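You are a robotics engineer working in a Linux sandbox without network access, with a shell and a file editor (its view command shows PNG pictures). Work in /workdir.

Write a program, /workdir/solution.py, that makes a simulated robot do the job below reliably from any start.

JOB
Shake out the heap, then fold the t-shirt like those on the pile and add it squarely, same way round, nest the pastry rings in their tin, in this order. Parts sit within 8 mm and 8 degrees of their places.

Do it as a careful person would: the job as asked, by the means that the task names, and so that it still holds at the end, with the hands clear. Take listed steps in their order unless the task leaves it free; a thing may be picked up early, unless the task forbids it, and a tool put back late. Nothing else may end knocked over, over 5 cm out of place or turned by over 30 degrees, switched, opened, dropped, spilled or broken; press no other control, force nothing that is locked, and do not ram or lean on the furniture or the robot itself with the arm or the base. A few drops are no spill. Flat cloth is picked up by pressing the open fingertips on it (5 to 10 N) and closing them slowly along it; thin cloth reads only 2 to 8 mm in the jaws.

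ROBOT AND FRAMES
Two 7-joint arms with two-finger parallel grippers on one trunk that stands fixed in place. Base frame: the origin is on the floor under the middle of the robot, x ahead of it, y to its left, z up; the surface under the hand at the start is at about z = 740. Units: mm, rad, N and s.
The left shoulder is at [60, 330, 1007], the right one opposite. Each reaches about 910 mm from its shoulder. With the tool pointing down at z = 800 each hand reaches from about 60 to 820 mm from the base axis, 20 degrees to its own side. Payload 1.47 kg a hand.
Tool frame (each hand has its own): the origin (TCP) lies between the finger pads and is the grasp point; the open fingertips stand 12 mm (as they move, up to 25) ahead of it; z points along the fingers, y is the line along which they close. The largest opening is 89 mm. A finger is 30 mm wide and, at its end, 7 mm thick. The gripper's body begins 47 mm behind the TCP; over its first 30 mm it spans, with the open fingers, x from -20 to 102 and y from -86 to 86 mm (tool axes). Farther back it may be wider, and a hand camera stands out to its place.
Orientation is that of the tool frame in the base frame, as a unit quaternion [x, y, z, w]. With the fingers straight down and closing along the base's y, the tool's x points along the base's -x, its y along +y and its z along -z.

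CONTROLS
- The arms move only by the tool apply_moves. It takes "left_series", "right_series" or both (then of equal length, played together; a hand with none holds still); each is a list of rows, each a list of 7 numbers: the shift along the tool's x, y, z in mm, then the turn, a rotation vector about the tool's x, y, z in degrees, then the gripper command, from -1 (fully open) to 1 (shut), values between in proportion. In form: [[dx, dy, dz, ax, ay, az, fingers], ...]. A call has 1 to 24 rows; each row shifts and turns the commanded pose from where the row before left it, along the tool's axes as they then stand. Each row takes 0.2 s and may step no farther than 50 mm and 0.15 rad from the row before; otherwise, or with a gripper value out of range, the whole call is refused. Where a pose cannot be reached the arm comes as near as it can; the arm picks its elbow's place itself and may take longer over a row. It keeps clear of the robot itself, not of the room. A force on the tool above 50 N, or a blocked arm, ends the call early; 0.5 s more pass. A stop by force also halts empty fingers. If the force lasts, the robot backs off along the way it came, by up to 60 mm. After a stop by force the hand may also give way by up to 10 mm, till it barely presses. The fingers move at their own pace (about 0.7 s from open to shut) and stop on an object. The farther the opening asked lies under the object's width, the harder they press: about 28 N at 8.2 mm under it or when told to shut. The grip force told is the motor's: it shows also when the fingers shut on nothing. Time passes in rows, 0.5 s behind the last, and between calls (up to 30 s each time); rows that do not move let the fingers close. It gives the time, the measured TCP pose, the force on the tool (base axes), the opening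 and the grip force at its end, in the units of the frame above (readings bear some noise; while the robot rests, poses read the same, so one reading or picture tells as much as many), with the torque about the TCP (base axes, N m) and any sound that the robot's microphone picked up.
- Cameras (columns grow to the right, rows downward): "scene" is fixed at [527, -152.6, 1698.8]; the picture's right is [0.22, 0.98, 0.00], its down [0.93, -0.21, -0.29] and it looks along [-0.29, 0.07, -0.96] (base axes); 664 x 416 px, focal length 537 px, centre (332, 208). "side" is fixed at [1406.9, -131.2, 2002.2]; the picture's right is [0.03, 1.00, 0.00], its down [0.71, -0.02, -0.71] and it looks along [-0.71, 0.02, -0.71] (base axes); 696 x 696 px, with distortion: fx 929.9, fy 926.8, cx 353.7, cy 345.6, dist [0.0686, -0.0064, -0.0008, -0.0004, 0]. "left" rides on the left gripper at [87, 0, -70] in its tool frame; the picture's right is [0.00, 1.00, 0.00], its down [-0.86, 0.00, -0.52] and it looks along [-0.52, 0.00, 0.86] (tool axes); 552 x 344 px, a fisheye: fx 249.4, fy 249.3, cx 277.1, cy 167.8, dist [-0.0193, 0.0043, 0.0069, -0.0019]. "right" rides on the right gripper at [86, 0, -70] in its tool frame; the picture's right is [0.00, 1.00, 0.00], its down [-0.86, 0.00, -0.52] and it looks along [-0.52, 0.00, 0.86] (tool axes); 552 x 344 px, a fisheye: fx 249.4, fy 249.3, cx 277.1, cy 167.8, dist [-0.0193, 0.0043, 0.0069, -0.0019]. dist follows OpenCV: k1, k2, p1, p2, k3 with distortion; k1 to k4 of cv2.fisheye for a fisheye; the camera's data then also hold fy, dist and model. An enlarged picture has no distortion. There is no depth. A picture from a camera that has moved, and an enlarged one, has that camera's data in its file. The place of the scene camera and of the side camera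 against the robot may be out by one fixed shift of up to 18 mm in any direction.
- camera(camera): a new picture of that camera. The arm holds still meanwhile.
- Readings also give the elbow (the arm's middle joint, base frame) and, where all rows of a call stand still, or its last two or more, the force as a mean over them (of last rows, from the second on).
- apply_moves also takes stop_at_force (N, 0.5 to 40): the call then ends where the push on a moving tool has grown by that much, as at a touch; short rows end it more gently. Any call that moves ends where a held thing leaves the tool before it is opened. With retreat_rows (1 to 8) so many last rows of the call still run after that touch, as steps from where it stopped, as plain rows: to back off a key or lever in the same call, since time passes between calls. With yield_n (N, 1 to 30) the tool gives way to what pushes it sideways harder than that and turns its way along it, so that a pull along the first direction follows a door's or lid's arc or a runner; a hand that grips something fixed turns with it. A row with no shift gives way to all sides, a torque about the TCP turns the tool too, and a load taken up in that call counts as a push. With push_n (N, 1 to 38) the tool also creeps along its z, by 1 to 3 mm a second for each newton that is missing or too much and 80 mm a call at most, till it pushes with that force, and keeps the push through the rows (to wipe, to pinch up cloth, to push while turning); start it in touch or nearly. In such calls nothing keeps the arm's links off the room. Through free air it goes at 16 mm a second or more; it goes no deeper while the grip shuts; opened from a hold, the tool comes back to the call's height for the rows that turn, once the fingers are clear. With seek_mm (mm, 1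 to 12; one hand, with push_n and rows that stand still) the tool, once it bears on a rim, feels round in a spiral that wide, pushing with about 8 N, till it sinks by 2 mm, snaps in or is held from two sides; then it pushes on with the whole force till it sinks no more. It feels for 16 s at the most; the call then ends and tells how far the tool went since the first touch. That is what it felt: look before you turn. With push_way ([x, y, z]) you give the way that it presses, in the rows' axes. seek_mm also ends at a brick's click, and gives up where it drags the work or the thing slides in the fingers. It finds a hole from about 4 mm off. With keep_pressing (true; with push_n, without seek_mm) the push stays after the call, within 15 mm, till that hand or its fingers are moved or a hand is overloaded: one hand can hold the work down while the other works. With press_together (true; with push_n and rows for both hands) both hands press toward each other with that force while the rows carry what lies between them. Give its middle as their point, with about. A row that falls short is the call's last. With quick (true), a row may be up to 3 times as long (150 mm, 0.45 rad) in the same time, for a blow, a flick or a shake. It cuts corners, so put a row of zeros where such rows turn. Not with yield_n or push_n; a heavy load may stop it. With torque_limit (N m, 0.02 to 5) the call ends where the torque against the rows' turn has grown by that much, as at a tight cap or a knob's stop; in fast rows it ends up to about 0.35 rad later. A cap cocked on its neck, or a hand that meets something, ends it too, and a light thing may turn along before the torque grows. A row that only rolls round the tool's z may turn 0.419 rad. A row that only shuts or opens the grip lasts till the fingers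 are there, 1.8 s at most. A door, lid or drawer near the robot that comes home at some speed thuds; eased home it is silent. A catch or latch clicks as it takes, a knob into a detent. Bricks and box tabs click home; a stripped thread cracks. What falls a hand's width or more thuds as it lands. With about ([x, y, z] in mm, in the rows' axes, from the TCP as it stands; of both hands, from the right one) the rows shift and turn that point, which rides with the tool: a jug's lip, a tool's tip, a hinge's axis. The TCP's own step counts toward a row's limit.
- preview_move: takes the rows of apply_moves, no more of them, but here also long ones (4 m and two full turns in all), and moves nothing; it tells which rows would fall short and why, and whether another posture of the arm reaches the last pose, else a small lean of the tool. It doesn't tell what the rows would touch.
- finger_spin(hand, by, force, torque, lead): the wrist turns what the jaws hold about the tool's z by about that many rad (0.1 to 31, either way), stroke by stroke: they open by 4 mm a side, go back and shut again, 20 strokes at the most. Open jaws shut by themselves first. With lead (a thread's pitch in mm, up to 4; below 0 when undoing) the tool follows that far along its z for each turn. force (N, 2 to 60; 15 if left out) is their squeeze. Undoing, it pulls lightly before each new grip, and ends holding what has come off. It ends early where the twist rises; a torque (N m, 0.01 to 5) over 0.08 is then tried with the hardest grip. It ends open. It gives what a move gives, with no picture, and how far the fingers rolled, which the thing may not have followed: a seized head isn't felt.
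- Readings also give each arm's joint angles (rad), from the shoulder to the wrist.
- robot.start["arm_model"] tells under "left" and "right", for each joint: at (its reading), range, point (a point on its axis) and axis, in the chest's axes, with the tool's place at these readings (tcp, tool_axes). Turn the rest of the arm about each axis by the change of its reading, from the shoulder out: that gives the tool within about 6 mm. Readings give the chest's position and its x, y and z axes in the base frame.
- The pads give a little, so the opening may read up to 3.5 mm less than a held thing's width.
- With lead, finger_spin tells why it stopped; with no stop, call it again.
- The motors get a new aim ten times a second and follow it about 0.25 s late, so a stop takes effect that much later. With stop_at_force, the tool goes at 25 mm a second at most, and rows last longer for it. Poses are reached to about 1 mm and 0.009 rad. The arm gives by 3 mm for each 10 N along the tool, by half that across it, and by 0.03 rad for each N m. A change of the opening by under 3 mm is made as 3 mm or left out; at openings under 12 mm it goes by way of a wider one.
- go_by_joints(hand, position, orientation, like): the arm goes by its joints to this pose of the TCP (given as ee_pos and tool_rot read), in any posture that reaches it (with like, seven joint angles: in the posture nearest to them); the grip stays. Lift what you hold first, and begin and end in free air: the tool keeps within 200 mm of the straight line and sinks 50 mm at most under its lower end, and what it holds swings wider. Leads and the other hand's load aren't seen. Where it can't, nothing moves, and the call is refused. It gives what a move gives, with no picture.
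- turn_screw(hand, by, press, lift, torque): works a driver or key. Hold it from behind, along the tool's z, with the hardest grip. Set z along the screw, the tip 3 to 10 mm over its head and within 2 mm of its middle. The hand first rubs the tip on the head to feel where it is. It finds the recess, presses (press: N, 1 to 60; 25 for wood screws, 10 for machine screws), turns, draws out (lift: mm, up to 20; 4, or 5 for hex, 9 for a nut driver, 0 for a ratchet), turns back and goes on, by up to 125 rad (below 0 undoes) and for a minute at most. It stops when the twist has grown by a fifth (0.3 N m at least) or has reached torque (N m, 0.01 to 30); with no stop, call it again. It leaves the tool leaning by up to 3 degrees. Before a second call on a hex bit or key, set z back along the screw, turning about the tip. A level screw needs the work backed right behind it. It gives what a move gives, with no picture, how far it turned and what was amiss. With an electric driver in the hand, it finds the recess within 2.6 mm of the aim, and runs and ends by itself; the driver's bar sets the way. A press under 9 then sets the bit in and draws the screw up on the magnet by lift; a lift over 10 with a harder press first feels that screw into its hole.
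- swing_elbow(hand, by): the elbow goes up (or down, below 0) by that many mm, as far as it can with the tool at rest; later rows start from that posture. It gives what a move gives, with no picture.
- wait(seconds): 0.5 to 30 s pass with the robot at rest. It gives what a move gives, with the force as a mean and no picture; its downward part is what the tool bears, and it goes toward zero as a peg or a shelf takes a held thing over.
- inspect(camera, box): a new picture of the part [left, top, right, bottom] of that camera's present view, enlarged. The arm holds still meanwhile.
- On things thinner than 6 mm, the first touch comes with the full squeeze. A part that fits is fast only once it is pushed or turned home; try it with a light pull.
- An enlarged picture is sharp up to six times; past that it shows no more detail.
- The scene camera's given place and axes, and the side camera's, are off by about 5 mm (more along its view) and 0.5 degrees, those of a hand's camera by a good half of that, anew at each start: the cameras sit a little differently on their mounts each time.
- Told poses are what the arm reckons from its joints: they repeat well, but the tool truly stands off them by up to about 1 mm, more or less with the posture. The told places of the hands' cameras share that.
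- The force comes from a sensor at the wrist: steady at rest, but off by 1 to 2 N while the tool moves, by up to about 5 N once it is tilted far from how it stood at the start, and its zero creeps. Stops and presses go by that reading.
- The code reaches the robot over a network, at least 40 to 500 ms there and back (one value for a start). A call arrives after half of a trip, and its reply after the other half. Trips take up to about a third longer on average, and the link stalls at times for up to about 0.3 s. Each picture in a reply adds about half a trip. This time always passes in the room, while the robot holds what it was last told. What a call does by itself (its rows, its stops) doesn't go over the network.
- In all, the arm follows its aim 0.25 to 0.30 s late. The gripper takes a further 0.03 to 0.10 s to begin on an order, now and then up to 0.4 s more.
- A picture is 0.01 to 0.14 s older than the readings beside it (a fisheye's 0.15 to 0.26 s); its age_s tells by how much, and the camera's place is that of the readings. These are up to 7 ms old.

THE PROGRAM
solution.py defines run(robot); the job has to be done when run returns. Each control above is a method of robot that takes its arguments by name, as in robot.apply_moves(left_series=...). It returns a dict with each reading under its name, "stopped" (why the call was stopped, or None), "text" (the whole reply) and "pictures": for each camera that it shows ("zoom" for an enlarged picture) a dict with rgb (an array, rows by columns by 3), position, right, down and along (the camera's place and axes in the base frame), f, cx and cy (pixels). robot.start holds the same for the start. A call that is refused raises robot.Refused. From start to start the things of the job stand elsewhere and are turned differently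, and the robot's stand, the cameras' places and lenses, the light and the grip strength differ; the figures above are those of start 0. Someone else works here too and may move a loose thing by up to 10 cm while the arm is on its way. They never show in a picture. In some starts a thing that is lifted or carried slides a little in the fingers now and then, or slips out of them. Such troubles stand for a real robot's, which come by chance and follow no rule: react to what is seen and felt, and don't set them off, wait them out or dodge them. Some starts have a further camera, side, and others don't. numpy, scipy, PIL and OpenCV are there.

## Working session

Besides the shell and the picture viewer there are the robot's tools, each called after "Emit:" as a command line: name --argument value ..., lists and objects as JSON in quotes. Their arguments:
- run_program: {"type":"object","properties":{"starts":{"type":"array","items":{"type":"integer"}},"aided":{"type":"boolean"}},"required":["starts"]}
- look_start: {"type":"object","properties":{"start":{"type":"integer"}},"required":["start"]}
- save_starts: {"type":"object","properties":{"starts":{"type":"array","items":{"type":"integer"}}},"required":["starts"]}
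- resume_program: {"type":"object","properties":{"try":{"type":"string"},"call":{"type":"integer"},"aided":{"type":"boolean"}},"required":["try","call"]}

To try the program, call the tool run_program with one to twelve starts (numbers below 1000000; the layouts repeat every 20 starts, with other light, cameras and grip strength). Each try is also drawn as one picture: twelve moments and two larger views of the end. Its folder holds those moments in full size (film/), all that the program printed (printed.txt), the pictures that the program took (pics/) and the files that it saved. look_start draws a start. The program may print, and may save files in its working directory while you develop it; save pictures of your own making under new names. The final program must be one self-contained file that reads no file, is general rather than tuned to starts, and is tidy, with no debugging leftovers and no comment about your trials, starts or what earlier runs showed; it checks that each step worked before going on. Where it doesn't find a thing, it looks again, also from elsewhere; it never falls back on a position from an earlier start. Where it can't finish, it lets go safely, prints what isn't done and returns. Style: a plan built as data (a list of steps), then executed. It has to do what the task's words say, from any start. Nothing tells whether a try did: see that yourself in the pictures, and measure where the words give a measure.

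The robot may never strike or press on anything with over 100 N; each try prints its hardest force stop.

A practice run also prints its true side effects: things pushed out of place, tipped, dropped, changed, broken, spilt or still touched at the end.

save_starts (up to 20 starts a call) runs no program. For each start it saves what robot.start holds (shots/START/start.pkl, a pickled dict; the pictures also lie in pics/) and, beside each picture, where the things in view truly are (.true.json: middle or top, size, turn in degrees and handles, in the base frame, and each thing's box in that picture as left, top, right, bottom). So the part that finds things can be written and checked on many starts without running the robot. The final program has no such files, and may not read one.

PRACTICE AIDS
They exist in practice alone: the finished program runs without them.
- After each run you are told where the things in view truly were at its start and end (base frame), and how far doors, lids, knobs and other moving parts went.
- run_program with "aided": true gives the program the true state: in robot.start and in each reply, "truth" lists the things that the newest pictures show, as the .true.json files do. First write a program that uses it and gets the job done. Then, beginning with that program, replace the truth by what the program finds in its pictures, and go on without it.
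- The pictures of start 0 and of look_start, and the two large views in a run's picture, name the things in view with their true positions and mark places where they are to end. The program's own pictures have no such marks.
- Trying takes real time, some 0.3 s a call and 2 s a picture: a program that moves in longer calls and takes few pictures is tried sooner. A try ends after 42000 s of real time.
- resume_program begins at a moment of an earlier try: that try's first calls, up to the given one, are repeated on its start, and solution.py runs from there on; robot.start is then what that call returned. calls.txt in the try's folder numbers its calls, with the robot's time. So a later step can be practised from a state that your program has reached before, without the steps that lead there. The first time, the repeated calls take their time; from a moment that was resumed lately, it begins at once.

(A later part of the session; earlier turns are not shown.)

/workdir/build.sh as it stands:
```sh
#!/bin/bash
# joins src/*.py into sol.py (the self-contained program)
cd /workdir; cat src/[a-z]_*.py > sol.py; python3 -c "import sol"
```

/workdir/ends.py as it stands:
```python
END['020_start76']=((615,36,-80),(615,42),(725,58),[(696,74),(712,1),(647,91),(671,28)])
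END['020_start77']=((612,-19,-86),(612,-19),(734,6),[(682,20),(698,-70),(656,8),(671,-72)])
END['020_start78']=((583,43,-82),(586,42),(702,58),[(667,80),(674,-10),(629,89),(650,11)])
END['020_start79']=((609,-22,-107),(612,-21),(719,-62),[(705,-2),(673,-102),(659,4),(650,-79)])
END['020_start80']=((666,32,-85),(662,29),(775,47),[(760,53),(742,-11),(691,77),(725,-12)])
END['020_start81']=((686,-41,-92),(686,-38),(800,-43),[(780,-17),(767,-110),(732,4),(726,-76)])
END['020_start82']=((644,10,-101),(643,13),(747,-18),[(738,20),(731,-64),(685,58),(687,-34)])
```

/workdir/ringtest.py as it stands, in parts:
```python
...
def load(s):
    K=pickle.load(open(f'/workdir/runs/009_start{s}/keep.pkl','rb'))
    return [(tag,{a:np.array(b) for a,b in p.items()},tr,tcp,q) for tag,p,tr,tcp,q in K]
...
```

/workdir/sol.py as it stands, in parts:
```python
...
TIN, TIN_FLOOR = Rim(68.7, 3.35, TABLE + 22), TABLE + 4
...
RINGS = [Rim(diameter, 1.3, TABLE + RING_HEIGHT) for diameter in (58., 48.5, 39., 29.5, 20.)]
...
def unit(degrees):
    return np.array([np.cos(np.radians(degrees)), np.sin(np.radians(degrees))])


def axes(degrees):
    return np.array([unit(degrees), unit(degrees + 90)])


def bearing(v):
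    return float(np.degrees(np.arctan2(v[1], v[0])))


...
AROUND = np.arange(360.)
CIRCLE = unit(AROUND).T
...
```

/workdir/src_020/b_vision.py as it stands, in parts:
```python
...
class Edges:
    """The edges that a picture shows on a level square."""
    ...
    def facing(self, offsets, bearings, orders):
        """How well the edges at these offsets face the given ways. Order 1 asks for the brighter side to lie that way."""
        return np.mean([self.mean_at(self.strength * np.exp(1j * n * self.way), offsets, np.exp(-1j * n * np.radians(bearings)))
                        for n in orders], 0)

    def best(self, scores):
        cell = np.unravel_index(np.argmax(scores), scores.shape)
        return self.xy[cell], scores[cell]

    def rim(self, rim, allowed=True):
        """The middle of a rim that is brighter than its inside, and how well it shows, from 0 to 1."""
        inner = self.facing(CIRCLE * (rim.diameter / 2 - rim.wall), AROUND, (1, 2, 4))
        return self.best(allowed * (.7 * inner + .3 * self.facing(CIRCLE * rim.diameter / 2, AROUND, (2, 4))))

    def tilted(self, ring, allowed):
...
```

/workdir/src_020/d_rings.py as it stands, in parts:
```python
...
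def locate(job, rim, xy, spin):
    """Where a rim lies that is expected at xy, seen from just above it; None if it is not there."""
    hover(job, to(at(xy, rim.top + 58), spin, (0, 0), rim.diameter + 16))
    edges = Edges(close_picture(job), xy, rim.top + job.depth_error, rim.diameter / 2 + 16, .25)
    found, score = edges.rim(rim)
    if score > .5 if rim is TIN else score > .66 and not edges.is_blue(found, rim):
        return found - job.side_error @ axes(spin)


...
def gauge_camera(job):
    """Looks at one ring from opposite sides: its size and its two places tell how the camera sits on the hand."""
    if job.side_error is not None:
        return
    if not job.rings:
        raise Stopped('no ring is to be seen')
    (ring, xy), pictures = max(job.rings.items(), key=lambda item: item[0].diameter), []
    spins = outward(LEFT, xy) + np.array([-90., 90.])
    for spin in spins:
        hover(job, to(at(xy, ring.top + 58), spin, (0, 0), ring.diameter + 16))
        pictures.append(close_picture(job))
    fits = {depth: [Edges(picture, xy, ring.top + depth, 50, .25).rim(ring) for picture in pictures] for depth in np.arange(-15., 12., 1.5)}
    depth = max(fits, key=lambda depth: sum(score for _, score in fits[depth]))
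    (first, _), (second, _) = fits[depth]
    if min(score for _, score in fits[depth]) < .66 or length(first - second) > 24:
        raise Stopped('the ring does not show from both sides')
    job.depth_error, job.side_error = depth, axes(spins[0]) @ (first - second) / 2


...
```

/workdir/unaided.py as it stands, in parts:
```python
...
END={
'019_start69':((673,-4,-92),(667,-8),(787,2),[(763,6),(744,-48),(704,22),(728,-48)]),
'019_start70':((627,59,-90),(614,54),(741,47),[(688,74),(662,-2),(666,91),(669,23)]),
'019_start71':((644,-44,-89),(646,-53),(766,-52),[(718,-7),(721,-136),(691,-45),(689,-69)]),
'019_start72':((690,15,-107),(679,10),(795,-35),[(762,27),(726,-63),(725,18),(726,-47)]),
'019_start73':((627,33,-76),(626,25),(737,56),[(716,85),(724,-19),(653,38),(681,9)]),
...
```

View /workdir/viz/hemprof.png

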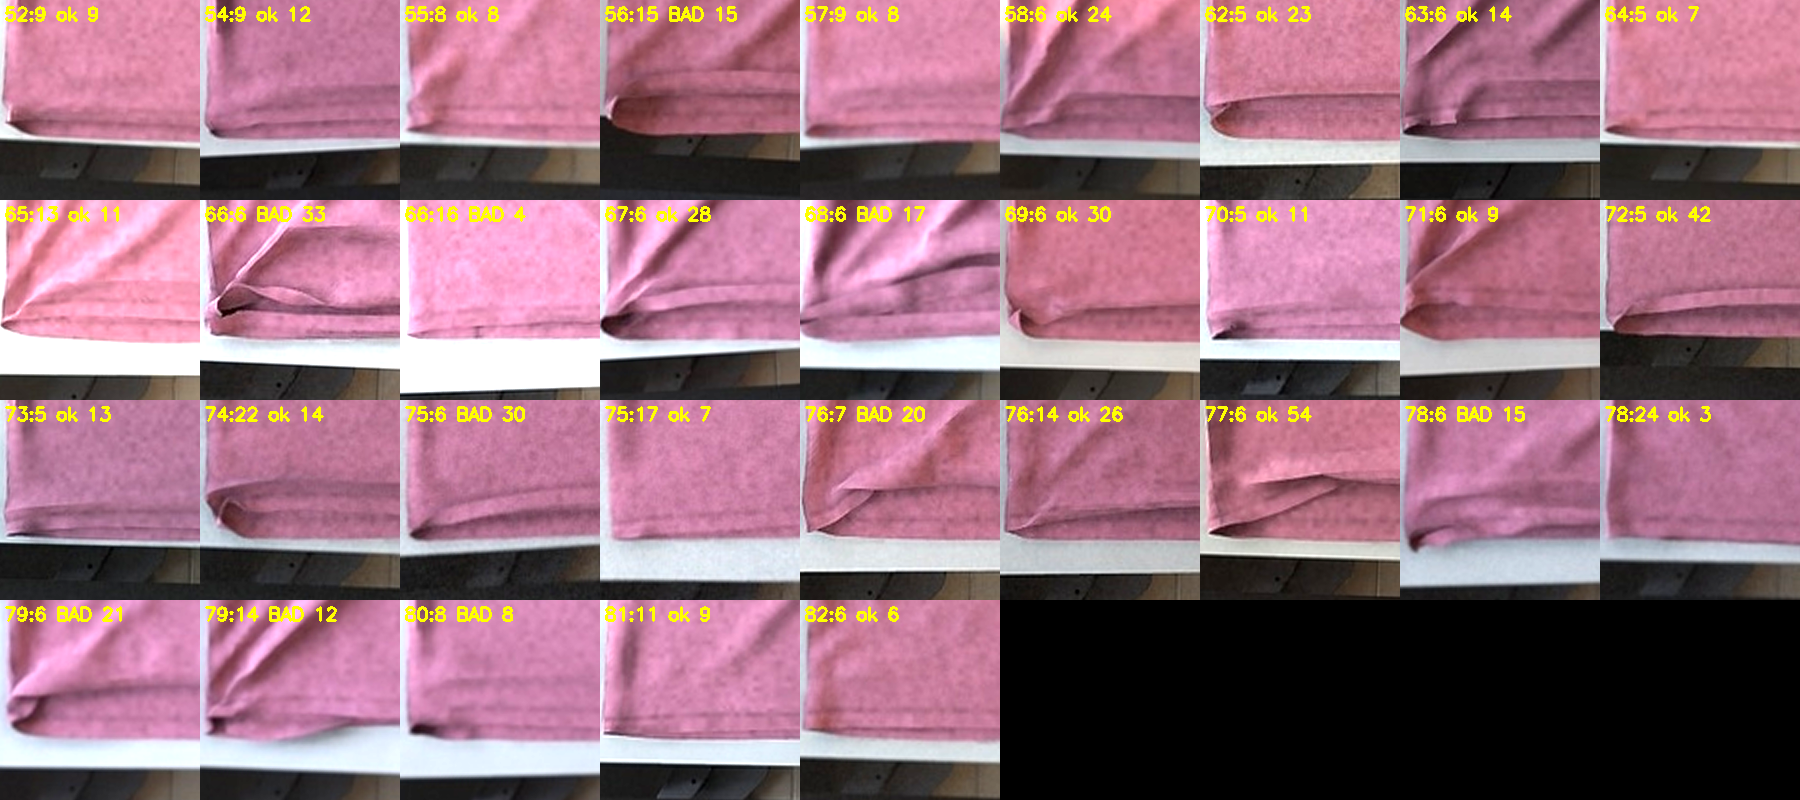

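```bash
cd /workdir; python3 - <<'E'
def sub(f,a,b):
    s=open(f).read(); assert s.count(a)==1,(f,a,s.count(a)); open(f,'w').write(s.replace(a,b))
B,D='src/b_vision.py','src/d_rings.py'
sub(B,'''    def rim(self, rim, allowed=True):
        """The middle of a rim that is brighter than its inside, and how well it shows, from 0 to 1."""
        inner = self.facing(CIRCLE * (rim.diameter / 2 - rim.wall), AROUND, (1, 2, 4))
        return self.best(allowed * (.7 * inner + .3 * self.facing(CIRCLE * rim.diameter / 2, AROUND, (2, 4))))
''','''    def rim(self, rim, allowed=True, dark=False):
        """The middle of a rim that is brighter than its inside, or darker than its outside, and how well it shows (0 to 1)."""
        inner, outer = CIRCLE * (rim.diameter / 2 - rim.wall), CIRCLE * rim.diameter / 2
        strong, weak = (outer, inner) if dark else (inner, outer)
        return self.best(allowed * (.7 * self.facing(strong, AROUND, (1, 2, 4)) + .3 * self.facing(weak, AROUND, (2, 4))))

    def metal_rim(self, ring):
        """From close by a ring's rim mirrors the room, so it may look bright or dark."""
        return max((self.rim(ring, dark=dark) for dark in (False, True)), key=score_of)
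''')
sub(D,'''    found, score = edges.rim(rim)
''','''    found, score = edges.rim(rim) if rim is TIN else edges.metal_rim(rim)
''')
sub(D,'''    fits = {depth: [Edges(picture, xy, ring.top + depth, 50, .25).rim(ring) for picture in pictures] for depth in np.arange(-15., 12., 1.5)}
''','''    fits = {depth: [Edges(picture, xy, ring.top + depth, 50, .25).metal_rim(ring) for picture in pictures]
            for depth in np.arange(-15., 12., 1.5)}
''')
E
./build.sh; cat > rimcheck.py <<'E'
"""old and new gauge: where each puts the first tin, ring and nested ring, against the truth"""
import sys,os,time,rv,numpy as np,cv2
from sol import *
TR={76:((396,78),(407,-24)),77:((503,153),(421,-80)),78:((385,44),(380,-46)),79:((379,56),(373,-75)),80:((464,102),(440,-21)),81:((373,73),(489,75)),82:((412,79),(403,-33))}
for s,(ringxy,tinxy) in TR.items():
    r=f'020_start{s}'; K=rv.load(r); C=[]
    for i,k in enumerate(K):
        p=k[1]
        if 'position' not in p or not 885<p['position'][2]<908 or abs(p['along'][2]+.86)>.03: continue
        f=f'runs/{r}/pics/{k[0]}_zoom.png'
        if os.path.exists(f): p['rgb']=cv2.imread(f)[...,::-1]
        C.append((p,p['position'][:2]+86.5*unit(bearing(p['along'])),bearing(p['along'])+180))
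    if s==82: C=C[2:]
    for name in('rim','metal_rim'):
        t=time.process_time(); ring=RINGS[0]
        fits={d:[getattr(Edges(p,C[0][1],772+d,50,.25),name)(ring) for p,_,_ in C[:2]] for d in np.arange(-15.,12.,1.5)}
        d=max(fits,key=lambda d:sum(x for _,x in fits[d])); (a,sa),(b,sb)=fits[d]; side=axes(C[0][2])@(a-b)/2; t=time.process_time()-t
        tin=Edges(C[2][0],C[2][1],762+d,50,.25).rim(TIN)[0]-side@axes(C[2][2]); rg,sc=getattr(Edges(C[3][0],C[3][1],772+d,45,.25),name)(ring); rg=rg-side@axes(C[3][2])
        print(s,f'{name:9}',d,round(sa,2),round(sb,2),side.round(1),'tin',(tin-tinxy).round(1),'ring',(rg-ringxy).round(1),round(sc,2),'ring-tin',(rg-ringxy-tin+tinxy).round(1),f'{t:.1f}s')
E
python3 rimcheck.py
```

```text
76 rim       0.0 0.96 0.87 [-0.8 -0.6] tin [-1.3  0.8] ring [-1.7  0.5] 0.87 ring-tin [-0.5 -0.3] 6.1s
76 metal_rim -1.5 0.98 0.85 [-1.5 -0.8] tin [-1.2  0.9] ring [-1.6  0.8] 0.88 ring-tin [-0.4 -0.2] 11.4s
77 rim       4.5 0.93 0.7 [ 3.6 -1.9] tin [-0.4  0. ] ring [-0.7 -0.7] 0.84 ring-tin [-0.4 -0.7] 4.9s
77 metal_rim 4.5 0.93 0.89 [ 3.8 -2.2] tin [-0.3  0.4] ring [-0.9 -0.3] 0.91 ring-tin [-0.6 -0.7] 12.4s
78 rim       6.0 0.94 0.73 [ 2.4 -1. ] tin [ 1.1 -0.4] ring [ 0.6 -0.9] 0.87 ring-tin [-0.4 -0.5] 5.3s
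78 metal_rim 4.5 0.96 0.73 [ 1.5 -1.1] tin [ 0.7 -0.5] ring [ 0.8 -0.7] 0.91 ring-tin [ 0.1 -0.3] 11.0s
79 rim       3.0 0.95 0.78 [ 1.6 -0.9] tin [ 0.3 -0.4] ring [ 0.6 -0.4] 0.89 ring-tin [ 0.3 -0. ] 6.0s
79 metal_rim 3.0 0.95 0.89 [ 1.6 -0.9] tin [ 0.3 -0.4] ring [ 0.6 -0.1] 0.94 ring-tin [0.3 0.2] 10.6s
80 rim       4.5 0.93 0.83 [4.2 0.2] tin [0.1 0.1] ring [-0.9 -0.7] 0.88 ring-tin [-1.  -0.8] 5.3s
80 metal_rim 3.0 0.93 0.87 [3.1 0.4] tin [ 0.1 -0.5] ring [-1.  -1.2] 0.89 ring-tin [-1.  -0.6] 10.1s
81 rim       0.0 0.93 0.8 [3.  1.2] tin [ 1.1 -0.1] ring [-0.5  0.3] 0.88 ring-tin [-1.5  0.4] 5.4s
81 metal_rim 0.0 0.93 0.87 [3.  1.2] tin [ 1.1 -0.1] ring [-0.5  0.3] 0.88 ring-tin [-1.5  0.4] 11.2s
82 rim       -4.5 0.96 0.67 [0.3 3.3] tin [-0.3  0.4] ring [0.3 0.6] 0.65 ring-tin [0.6 0.2] 5.3s
82 metal_rim -4.5 0.96 0.89 [0.4 2.9] tin [-0.1  0.8] ring [0.5 0.9] 0.85 ring-tin [0.6 0.1] 10.0s
```

```bash
cd /workdir; ./build.sh; python3 -m pyflakes sol.py 2>/dev/null; awk 'length>140{print FILENAME": "FNR": "length}' sol.py; python3 dry.py 3 0 | tail -1; cp sol.py solution.py; cp -r src src_021
```

```text
sol.py: 672: 143
3 [] 185.90000000000006 80 Frame(origin=array([ 323.97480872, -149.21427235]), heading=np.float64(-83.74140726131702))
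```

Emit:
run_program --starts '[83,84,85,86,87,88,89]'

```text
start 83: the program ran to its end; ended at 694 s after 274 calls; force stops 0; side effects: none; picture: runs/021_start83/film.png
truly, at the start (base frame, mm): pink t-shirt middle [486.0, -335.0, 775.0], its own corners (two of the hem, then the upper outer ends) [[552.0, -339.0, 741.0], [494.0, -340.0, 741.0], [451.0, -241.0, 741.0], [541.0, -414.0, 746.0]], the middle of its top edge [400.0, -335.0, 750.0], 19% lying open; ring tin middle [384.0, -54.0, 751.0], turned -116.0 degrees; largest pastry ring middle [428.0, 75.0, 756.0], turned -79.0 degrees; large pastry ring middle [293.0, -50.0, 756.0], turned -78.0 degrees; medium pastry ring middle [262.0, 59.0, 756.0], turned -81.0 degrees; small pastry ring middle [352.0, 136.0, 756.0], turned -77.0 degrees; smallest pastry ring middle [360.0, 66.0, 756.0], turned -111.0 degrees; folded pink t-shirt middle [634.0, -9.0, 771.0], turned -89.0 degrees; folded pink t-shirt middle [632.0, -6.0, 750.0], turned -91.0 degrees; espresso cup middle [353.0, -638.0, 764.0], turned 90.0 degrees; white truffle middle [283.0, -615.0, 753.0], turned -90.0 degrees
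truly, at the end (base frame, mm): pink t-shirt middle [617.0, -11.0, 795.0], its own corners (two of the hem, then the upper outer ends) [[710.0, 16.0, 783.0], [700.0, -62.0, 785.0], [651.0, -2.0, 789.0], [672.0, -64.0, 803.0]], the middle of its top edge [734.0, -14.0, 784.0], 27% lying open; ring tin middle [384.0, -54.0, 751.0], turned -116.0 degrees; largest pastry ring middle [383.0, -54.0, 760.0], turned -95.0 degrees; large pastry ring middle [382.0, -55.0, 760.0], turned -66.0 degrees; medium pastry ring middle [381.0, -54.0, 760.0], turned -76.0 degrees; small pastry ring middle [380.0, -54.0, 760.0], turned -96.0 degrees; smallest pastry ring middle [380.0, -53.0, 760.0], turned -125.0 degrees; espresso cup middle [353.0, -638.0, 764.0], turned 90.0 degrees; white truffle middle [283.0, -617.0, 753.0], turned -89.0 degrees; mini tartlet middle [283.0, -688.0, 751.0], turned -90.0 degrees; mini canele middle [355.0, -725.0, 756.0], turned -90.0 degrees; folded pink t-shirt middle [630.0, -10.0, 771.0], turned -89.0 degrees; folded pink t-shirt middle [628.0, -7.0, 750.0], turned -92.0 degrees; pistachio cake middle [283.0, -765.0, 749.0], turned -90.0 degrees; mousse glass middle [355.0, -800.0, 763.0], turned -90.0 degrees
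fold its first side: the first fold does not lie right
spread the t-shirt: the hem does not show
Done.

start 84: the program ran to its end; ended at 522 s after 202 calls; force stops 0; side effects: none; picture: runs/021_start84/film.png
truly, at the start (base frame, mm): pink t-shirt middle [486.0, -335.0, 775.0], its own corners (two of the hem, then the upper outer ends) [[552.0, -339.0, 741.0], [494.0, -340.0, 741.0], [451.0, -241.0, 741.0], [541.0, -414.0, 746.0]], the middle of its top edge [400.0, -335.0, 750.0], 19% lying open; ring tin middle [395.0, -61.0, 751.0], turned -59.0 degrees; largest pastry ring middle [502.0, 71.0, 756.0], turned -84.0 degrees; large pastry ring middle [403.0, 36.0, 756.0], turned -75.0 degrees; medium pastry ring middle [330.0, 39.0, 756.0], turned -106.0 degrees; small pastry ring middle [370.0, 110.0, 756.0], turned -77.0 degrees; smallest pastry ring middle [303.0, 135.0, 756.0], turned -65.0 degrees; espresso cup middle [353.0, -638.0, 764.0], turned 90.0 degrees; white truffle middle [283.0, -615.0, 753.0], turned -90.0 degrees; folded pink t-shirt middle [680.0, -33.0, 771.0], turned -86.0 degrees
truly, at the end (base frame, mm): pink t-shirt middle [675.0, -27.0, 794.0], its own corners (two of the hem, then the upper outer ends) [[750.0, 4.0, 783.0], [762.0, -64.0, 786.0], [720.0, 9.0, 797.0], [730.0, -73.0, 806.0]], the middle of its top edge [794.0, -9.0, 784.0], 29% lying open; ring tin middle [395.0, -61.0, 751.0], turned -59.0 degrees; largest pastry ring middle [394.0, -60.0, 760.0], turned -102.0 degrees; large pastry ring middle [395.0, -60.0, 760.0], turned -85.0 degrees; medium pastry ring middle [395.0, -60.0, 760.0], turned -108.0 degrees; small pastry ring middle [395.0, -61.0, 760.0], turned -97.0 degrees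; smallest pastry ring middle [396.0, -61.0, 760.0], turned -74.0 degrees; espresso cup middle [353.0, -638.0, 764.0], turned 90.0 degrees; white truffle middle [284.0, -617.0, 753.0], turned -90.0 degrees; mini tartlet middle [283.0, -688.0, 751.0], turned -90.0 degrees; mini canele middle [355.0, -725.0, 756.0], turned -90.0 degrees; pistachio cake middle [283.0, -765.0, 749.0], turned -90.0 degrees; mousse glass middle [355.0, -800.0, 763.0], turned -90.0 degrees
fold its second side: the second fold does not lie right
Done.

start 85: the program ran to its end; ended at 313 s after 136 calls; force stops 0; side effects: none; picture: runs/021_start85/film.png
truly, at the start (base frame, mm): pink t-shirt middle [494.0, -325.0, 775.0], its own corners (two of the hem, then the upper outer ends) [[428.0, -321.0, 741.0], [486.0, -320.0, 741.0], [529.0, -419.0, 741.0], [439.0, -247.0, 746.0]], the middle of its top edge [580.0, -325.0, 750.0], 19% lying open; ring tin middle [405.0, -54.0, 751.0], turned -101.0 degrees; largest pastry ring middle [394.0, 68.0, 756.0], turned -108.0 degrees; large pastry ring middle [323.0, -22.0, 756.0], turned -95.0 degrees; medium pastry ring middle [315.0, 64.0, 756.0], turned -54.0 degrees; small pastry ring middle [408.0, 138.0, 756.0], turned -104.0 degrees; smallest pastry ring middle [284.0, 160.0, 756.0], turned -97.0 degrees; folded pink t-shirt middle [611.0, -72.0, 771.0], turned -78.0 degrees; espresso cup middle [353.0, -638.0, 764.0], turned 90.0 degrees; folded pink t-shirt middle [610.0, -62.0, 750.0], turned -81.0 degrees; white truffle middle [283.0, -615.0, 753.0], turned -90.0 degrees
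truly, at the end (base frame, mm): pink t-shirt middle [604.0, -64.0, 795.0], its own corners (two of the hem, then the upper outer ends) [[671.0, -40.0, 787.0], [697.0, -113.0, 787.0], [629.0, -15.0, 798.0], [666.0, -76.0, 798.0]], the middle of its top edge [720.0, -53.0, 783.0], 29% lying open; ring tin middle [405.0, -54.0, 751.0], turned -101.0 degrees; largest pastry ring middle [405.0, -54.0, 760.0], turned 173.0 degrees; large pastry ring middle [403.0, -54.0, 760.0], turned -94.0 degrees; medium pastry ring middle [404.0, -54.0, 760.0], turned -60.0 degrees; small pastry ring middle [404.0, -53.0, 760.0], turned -123.0 degrees; smallest pastry ring middle [404.0, -53.0, 760.0], turned -109.0 degrees; espresso cup middle [353.0, -638.0, 764.0], turned 90.0 degrees; white truffle middle [284.0, -617.0, 753.0], turned -89.0 degrees; mini tartlet middle [283.0, -688.0, 751.0], turned -90.0 degrees; folded pink t-shirt middle [611.0, -72.0, 771.0], turned -78.0 degrees; mini canele middle [355.0, -725.0, 756.0], turned -90.0 degrees; folded pink t-shirt middle [610.0, -62.0, 750.0], turned -81.0 degrees; pistachio cake middle [283.0, -765.0, 749.0], turned -90.0 degrees; mousse glass middle [355.0, -800.0, 763.0], turned -90.0 degrees
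Done.

start 86: the program ran to its end; ended at 382 s after 157 calls; force stops 0; side effects: none; picture: runs/021_start86/film.png
truly, at the start (base frame, mm): pink t-shirt middle [494.0, -325.0, 775.0], its own corners (two of the hem, then the upper outer ends) [[428.0, -321.0, 741.0], [486.0, -320.0, 741.0], [529.0, -419.0, 741.0], [439.0, -247.0, 746.0]], the middle of its top edge [580.0, -325.0, 750.0], 19% lying open; ring tin middle [467.0, -33.0, 751.0], turned -69.0 degrees; largest pastry ring middle [388.0, 84.0, 756.0], turned -94.0 degrees; large pastry ring middle [323.0, -40.0, 756.0], turned -82.0 degrees; medium pastry ring middle [298.0, 51.0, 756.0], turned -85.0 degrees; small pastry ring middle [457.0, 87.0, 756.0], turned -118.0 degrees; smallest pastry ring middle [432.0, 166.0, 756.0], turned -107.0 degrees; folded pink t-shirt middle [670.0, -4.0, 771.0], turned -99.0 degrees; folded pink t-shirt middle [668.0, -6.0, 750.0], turned -101.0 degrees; espresso cup middle [353.0, -638.0, 764.0], turned 90.0 degrees; white truffle middle [283.0, -615.0, 753.0], turned -90.0 degrees
truly, at the end (base frame, mm): pink t-shirt middle [663.0, -3.0, 795.0], its own corners (two of the hem, then the upper outer ends) [[725.0, -7.0, 790.0], [729.0, -62.0, 786.0], [698.0, 16.0, 794.0], [720.0, -44.0, 800.0]], the middle of its top edge [779.0, -27.0, 783.0], 28% lying open; ring tin middle [467.0, -33.0, 751.0], turned -69.0 degrees; largest pastry ring middle [467.0, -33.0, 760.0], turned -95.0 degrees; large pastry ring middle [467.0, -33.0, 760.0], turned -67.0 degrees; medium pastry ring middle [467.0, -33.0, 760.0], turned -77.0 degrees; small pastry ring middle [466.0, -32.0, 760.0], turned -125.0 degrees; smallest pastry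 ring middle [466.0, -32.0, 760.0], turned -118.0 degrees; espresso cup middle [353.0, -638.0, 764.0], turned 90.0 degrees; white truffle middle [284.0, -618.0, 753.0], turned -89.0 degrees; mini tartlet middle [283.0, -688.0, 751.0], turned -90.0 degrees; mini canele middle [355.0, -725.0, 756.0], turned -90.0 degrees; pistachio cake middle [283.0, -765.0, 749.0], turned -90.0 degrees; mousse glass middle [355.0, -800.0, 763.0], turned -90.0 degrees; folded pink t-shirt middle [670.0, -4.0, 771.0], turned -99.0 degrees
Done.

start 87: the program ran to its end; ended at 298 s after 138 calls; force stops 0; side effects: none; picture: runs/021_start87/film.png
truly, at the start (base frame, mm): pink t-shirt middle [494.0, -325.0, 775.0], its own corners (two of the hem, then the upper outer ends) [[428.0, -321.0, 741.0], [486.0, -320.0, 741.0], [528.0, -420.0, 741.0], [439.0, -247.0, 746.0]], the middle of its top edge [580.0, -326.0, 750.0], 19% lying open; ring tin middle [380.0, -33.0, 751.0], turned -98.0 degrees; largest pastry ring middle [390.0, 78.0, 756.0], turned -76.0 degrees; large pastry ring middle [297.0, -23.0, 756.0], turned -88.0 degrees; medium pastry ring middle [302.0, 57.0, 756.0], turned -101.0 degrees; small pastry ring middle [359.0, 168.0, 756.0], turned -87.0 degrees; smallest pastry ring middle [251.0, 137.0, 756.0], turned -101.0 degrees; folded pink t-shirt middle [608.0, -20.0, 771.0], turned -114.0 degrees; folded pink t-shirt middle [606.0, -11.0, 750.0], turned -116.0 degrees
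truly, at the end (base frame, mm): pink t-shirt middle [603.0, -11.0, 796.0], its own corners (two of the hem, then the upper outer ends) [[688.0, -8.0, 789.0], [653.0, -101.0, 788.0], [663.0, 11.0, 798.0], [643.0, -59.0, 800.0]], the middle of its top edge [703.0, -59.0, 783.0], 28% lying open; ring tin middle [380.0, -33.0, 751.0], turned -98.0 degrees; largest pastry ring middle [381.0, -32.0, 760.0], turned -90.0 degrees; large pastry ring middle [381.0, -32.0, 760.0], turned -93.0 degrees; medium pastry ring middle [381.0, -30.0, 760.0], turned -98.0 degrees; small pastry ring middle [382.0, -30.0, 760.0], turned -108.0 degrees; smallest pastry ring middle [381.0, -30.0, 760.0], turned -102.0 degrees; espresso cup middle [353.0, -638.0, 764.0], turned 90.0 degrees; white truffle middle [283.0, -617.0, 753.0], turned -89.0 degrees; folded pink t-shirt middle [608.0, -20.0, 771.0], turned -114.0 degrees; mini tartlet middle [283.0, -688.0, 751.0], turned -90.0 degrees; folded pink t-shirt middle [606.0, -11.0, 750.0], turned -116.0 degrees; mini canele middle [355.0, -725.0, 756.0], turned -90.0 degrees; pistachio cake middle [283.0, -765.0, 749.0], turned -90.0 degrees; mousse glass middle [355.0, -800.0, 763.0], turned -90.0 degrees
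Done.

start 88: the program ran to its end; ended at 448 s after 180 calls; force stops 0; side effects: none; picture: runs/021_start88/film.png
truly, at the start (base frame, mm): pink t-shirt middle [494.0, -325.0, 775.0], its own corners (two of the hem, then the upper outer ends) [[428.0, -321.0, 741.0], [486.0, -320.0, 741.0], [528.0, -420.0, 741.0], [439.0, -247.0, 746.0]], the middle of its top edge [580.0, -326.0, 750.0], 19% lying open; ring tin middle [377.0, -17.0, 751.0], turned -83.0 degrees; largest pastry ring middle [374.0, 82.0, 756.0], turned -91.0 degrees; large pastry ring middle [289.0, -41.0, 756.0], turned -75.0 degrees; medium pastry ring middle [280.0, 30.0, 756.0], turned -88.0 degrees; small pastry ring middle [433.0, 150.0, 756.0], turned -99.0 degrees; smallest pastry ring middle [345.0, 170.0, 756.0], turned -83.0 degrees; folded pink t-shirt middle [589.0, -19.0, 771.0], turned -96.0 degrees; folded pink t-shirt middle [587.0, -21.0, 750.0], turned -99.0 degrees
truly, at the end (base frame, mm): pink t-shirt middle [583.0, -17.0, 795.0], its own corners (two of the hem, then the upper outer ends) [[658.0, -3.0, 789.0], [661.0, -86.0, 788.0], [630.0, 8.0, 797.0], [640.0, -52.0, 800.0]], the middle of its top edge [696.0, -30.0, 783.0], 29% lying open; ring tin middle [377.0, -17.0, 751.0], turned -83.0 degrees; largest pastry ring middle [376.0, -16.0, 760.0], turned -145.0 degrees; large pastry ring middle [376.0, -15.0, 760.0], turned -56.0 degrees; medium pastry ring middle [376.0, -15.0, 760.0], turned -82.0 degrees; small pastry ring middle [376.0, -16.0, 760.0], turned -125.0 degrees; smallest pastry ring middle [377.0, -16.0, 760.0], turned -93.0 degrees; espresso cup middle [353.0, -638.0, 764.0], turned 90.0 degrees; white truffle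 middle [285.0, -619.0, 753.0], turned -89.0 degrees; folded pink t-shirt middle [586.0, -19.0, 771.0], turned -96.0 degrees; folded pink t-shirt middle [585.0, -21.0, 750.0], turned -99.0 degrees; mini tartlet middle [283.0, -688.0, 751.0], turned -90.0 degrees; mini canele middle [355.0, -725.0, 756.0], turned -90.0 degrees; pistachio cake middle [283.0, -765.0, 749.0], turned -90.0 degrees; mousse glass middle [355.0, -800.0, 763.0], turned -90.0 degrees
spread the t-shirt: stopped in row 6 (left hand): the held thing left the tool; the commanded pose is now the measured one
nest the 58 mm ring: the fingers did not get hold of the ring
Done.

start 89: the program ran to its end; ended at 623 s after 244 calls; force stops 0; side effects: none; picture: runs/021_start89/film.png
truly, at the start (base frame, mm): pink t-shirt middle [494.0, -325.0, 775.0], its own corners (two of the hem, then the upper outer ends) [[428.0, -321.0, 741.0], [486.0, -320.0, 741.0], [528.0, -420.0, 741.0], [439.0, -247.0, 746.0]], the middle of its top edge [580.0, -326.0, 750.0], 19% lying open; ring tin middle [406.0, -55.0, 751.0], turned -115.0 degrees; largest pastry ring middle [486.0, 119.0, 756.0], turned -67.0 degrees; large pastry ring middle [310.0, -75.0, 756.0], turned -91.0 degrees; medium pastry ring middle [307.0, 16.0, 756.0], turned -82.0 degrees; small pastry ring middle [382.0, 51.0, 756.0], turned -100.0 degrees; smallest pastry ring middle [303.0, 138.0, 756.0], turned -63.0 degrees; espresso cup middle [353.0, -638.0, 764.0], turned 90.0 degrees; white truffle middle [283.0, -615.0, 753.0], turned -90.0 degrees
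truly, at the end (base frame, mm): pink t-shirt middle [673.0, -8.0, 797.0], its own corners (two of the hem, then the upper outer ends) [[748.0, 9.0, 793.0], [742.0, -56.0, 787.0], [704.0, 0.0, 805.0], [741.0, -53.0, 803.0]], the middle of its top edge [795.0, 1.0, 774.0], 28% lying open; ring tin middle [406.0, -55.0, 751.0], turned -115.0 degrees; largest pastry ring middle [406.0, -55.0, 760.0], turned -90.0 degrees; large pastry ring middle [406.0, -54.0, 760.0], turned -82.0 degrees; medium pastry ring middle [406.0, -54.0, 760.0], turned -79.0 degrees; small pastry ring middle [406.0, -52.0, 760.0], turned -108.0 degrees; smallest pastry ring middle [406.0, -52.0, 760.0], turned -69.0 degrees; espresso cup middle [353.0, -638.0, 764.0], turned 90.0 degrees; white truffle middle [284.0, -618.0, 753.0], turned -89.0 degrees; mini tartlet middle [283.0, -688.0, 751.0], turned -90.0 degrees; mini canele middle [355.0, -725.0, 756.0], turned -90.0 degrees; pistachio cake middle [283.0, -765.0, 749.0], turned -90.0 degrees; mousse glass middle [355.0, -800.0, 763.0], turned -90.0 degrees; folded pink t-shirt middle [672.0, -4.0, 771.0], turned -92.0 degrees
have it lie squarely: the t-shirt does not lie squarely on the pile
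Done.
```

```bash
cd /workdir; cat >> ends.py <<'E'
END['021_start83']=((630,-10,-89),(617,-11),(734,-14),[(710,16),(700,-62),(651,-2),(672,-64)])
END['021_start84']=((680,-33,-86),(675,-27),(794,-9),[(750,4),(762,-64),(720,9),(730,-73)])
END['021_start85']=((611,-72,-78),(604,-64),(720,-53),[(671,-40),(697,-113),(629,-15),(666,-76)])
END['021_start86']=((670,-4,-99),(663,-3),(779,-27),[(725,-7),(729,-62),(698,16),(720,-44)])
END['021_start87']=((608,-20,-114),(603,-11),(703,-59),[(688,-8),(653,-101),(663,11),(643,-59)])
END['021_start88']=((586,-19,-96),(583,-17),(696,-30),[(658,-3),(661,-86),(630,8),(640,-52)])
END['021_start89']=((672,-4,-92),(673,-8),(795,1),[(748,9),(742,-56),(704,0),(741,-53)])
E
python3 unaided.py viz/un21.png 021
```

```text
021_start83 [30, 31] neck [104.  -6.] mid [-13.  -1.] extent [[-125.0, 107.0], [-91.0, 93.0]] size [232. 184.] boxturn -1.0 printturn -4.5 fill 0.87 pile fill 0.91 est [ 8. -2.]
021_start84 [20, 21] neck [115.  16.] mid [-5.  6.] extent [[-112.0, 115.0], [-86.0, 106.0]] size [226. 192.] boxturn 1.7 printturn 0.0 fill 0.88 pile fill 0.91 est [13. 11.]
021_start85 [10, 11] neck [111.  -4.] mid [-5.  9.] extent [[-111.0, 114.0], [-88.0, 107.0]] size [225. 195.] boxturn -2.4 printturn -4.5 fill 0.9 pile fill 0.91 est [ 24. -11.]
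021_start86 [13, 14] neck [111.  -6.] mid [-7. -0.] extent [[-119.0, 113.0], [-92.0, 92.0]] size [233. 184.] boxturn 1.4 printturn 0.0 fill 0.91 pile fill 0.91 est [25.  6.]
021_start87 [10, 11] neck [103.   3.] mid [-8.  6.] extent [[-116.0, 109.0], [-87.0, 108.0]] size [224. 195.] boxturn 0.5 printturn -1.5 fill 0.88 pile fill 0.91 est [18. -8.]
021_start88 [14, 15] neck [111.   1.] mid [-3.  2.] extent [[-113.0, 110.0], [-93.0, 99.0]] size [223. 192.] boxturn 2.4 printturn -4.5 fill 0.89 pile fill 0.92 est [ 27. -15.]
021_start89 [11, 12, 25, 26] neck [123.   9.] mid [ 1. -4.] extent [[-104.0, 127.0], [-89.0, 100.0]] size [231. 189.] boxturn 2.0 printturn 3.0 fill 0.89 pile fill 0.91 est [20. 11.]
```

View /workdir/viz/un21.png

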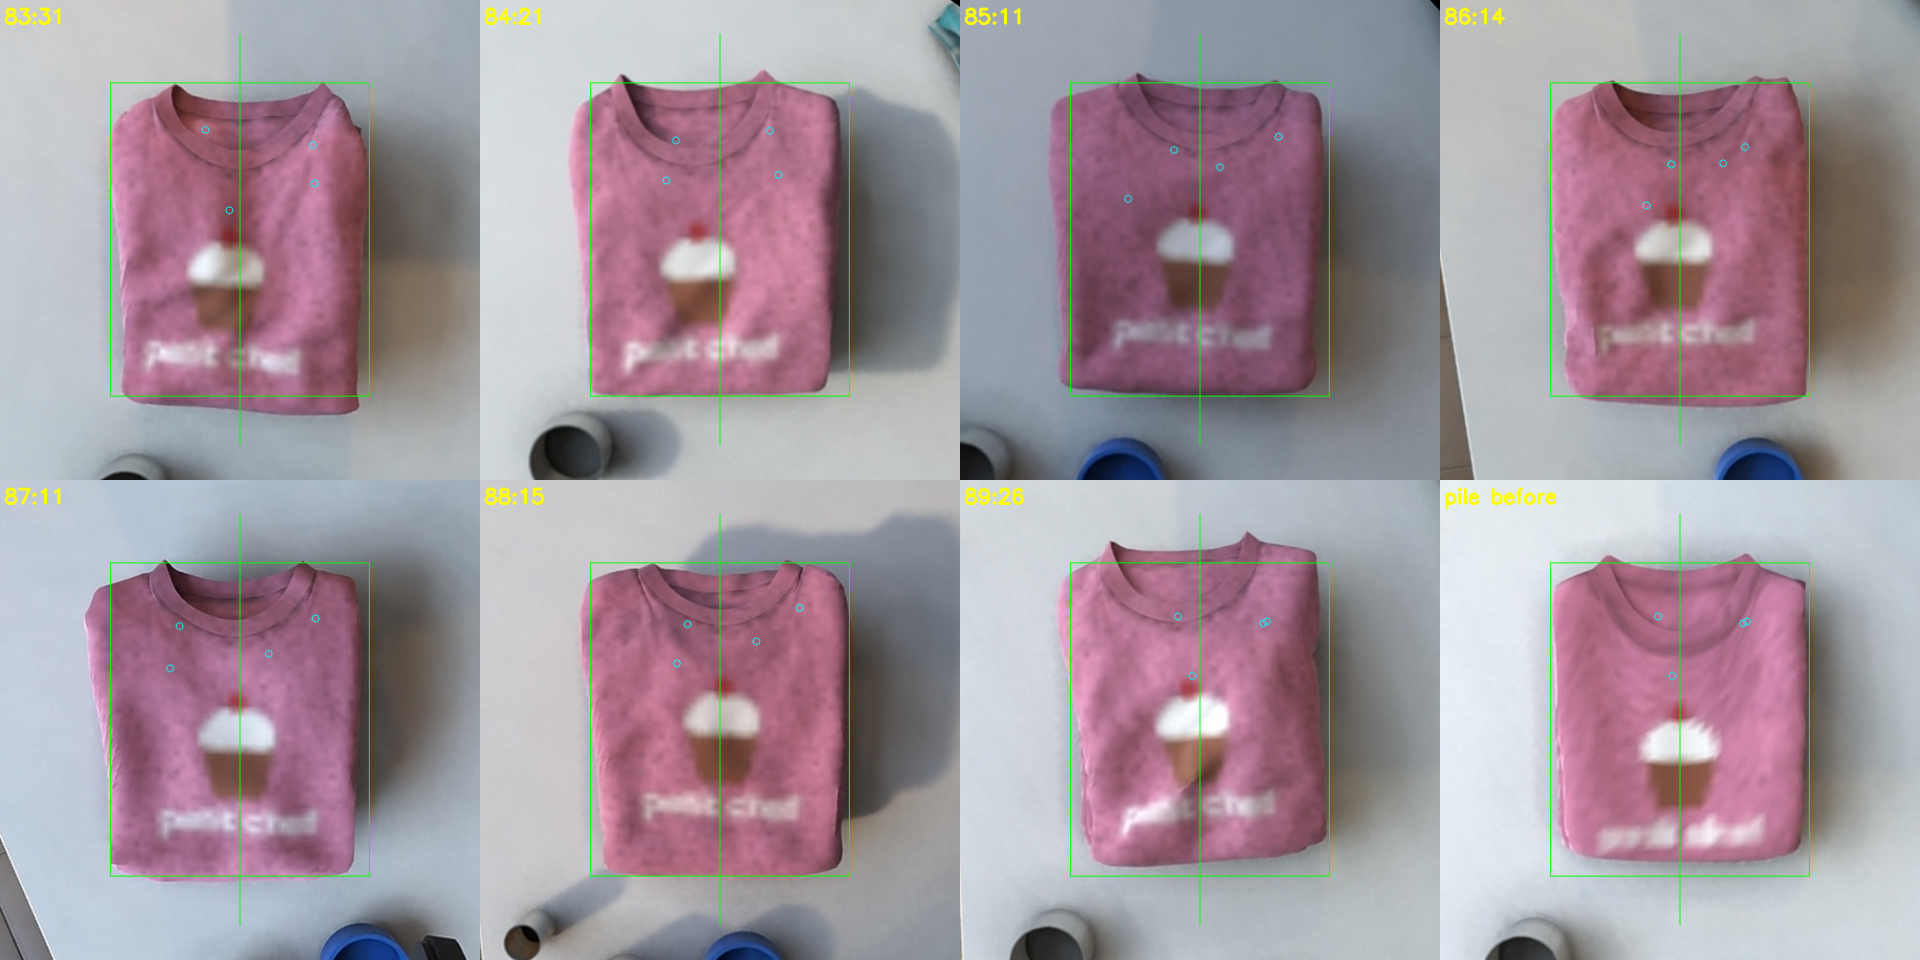

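```bash
cd /workdir; cmp sol.py solution.py && cmp solution.py runs/021_start83/solution.py && echo same; ls runs/021_*/keep.pkl | wc -l; python3 rv.py viz/r83.png 9 220 021_start83:2-30 021_start84:5-19; python3 rv.py viz/r89.png 7 280 021_start89:6-26 021_start88:16-22
```

```text
same
7
```

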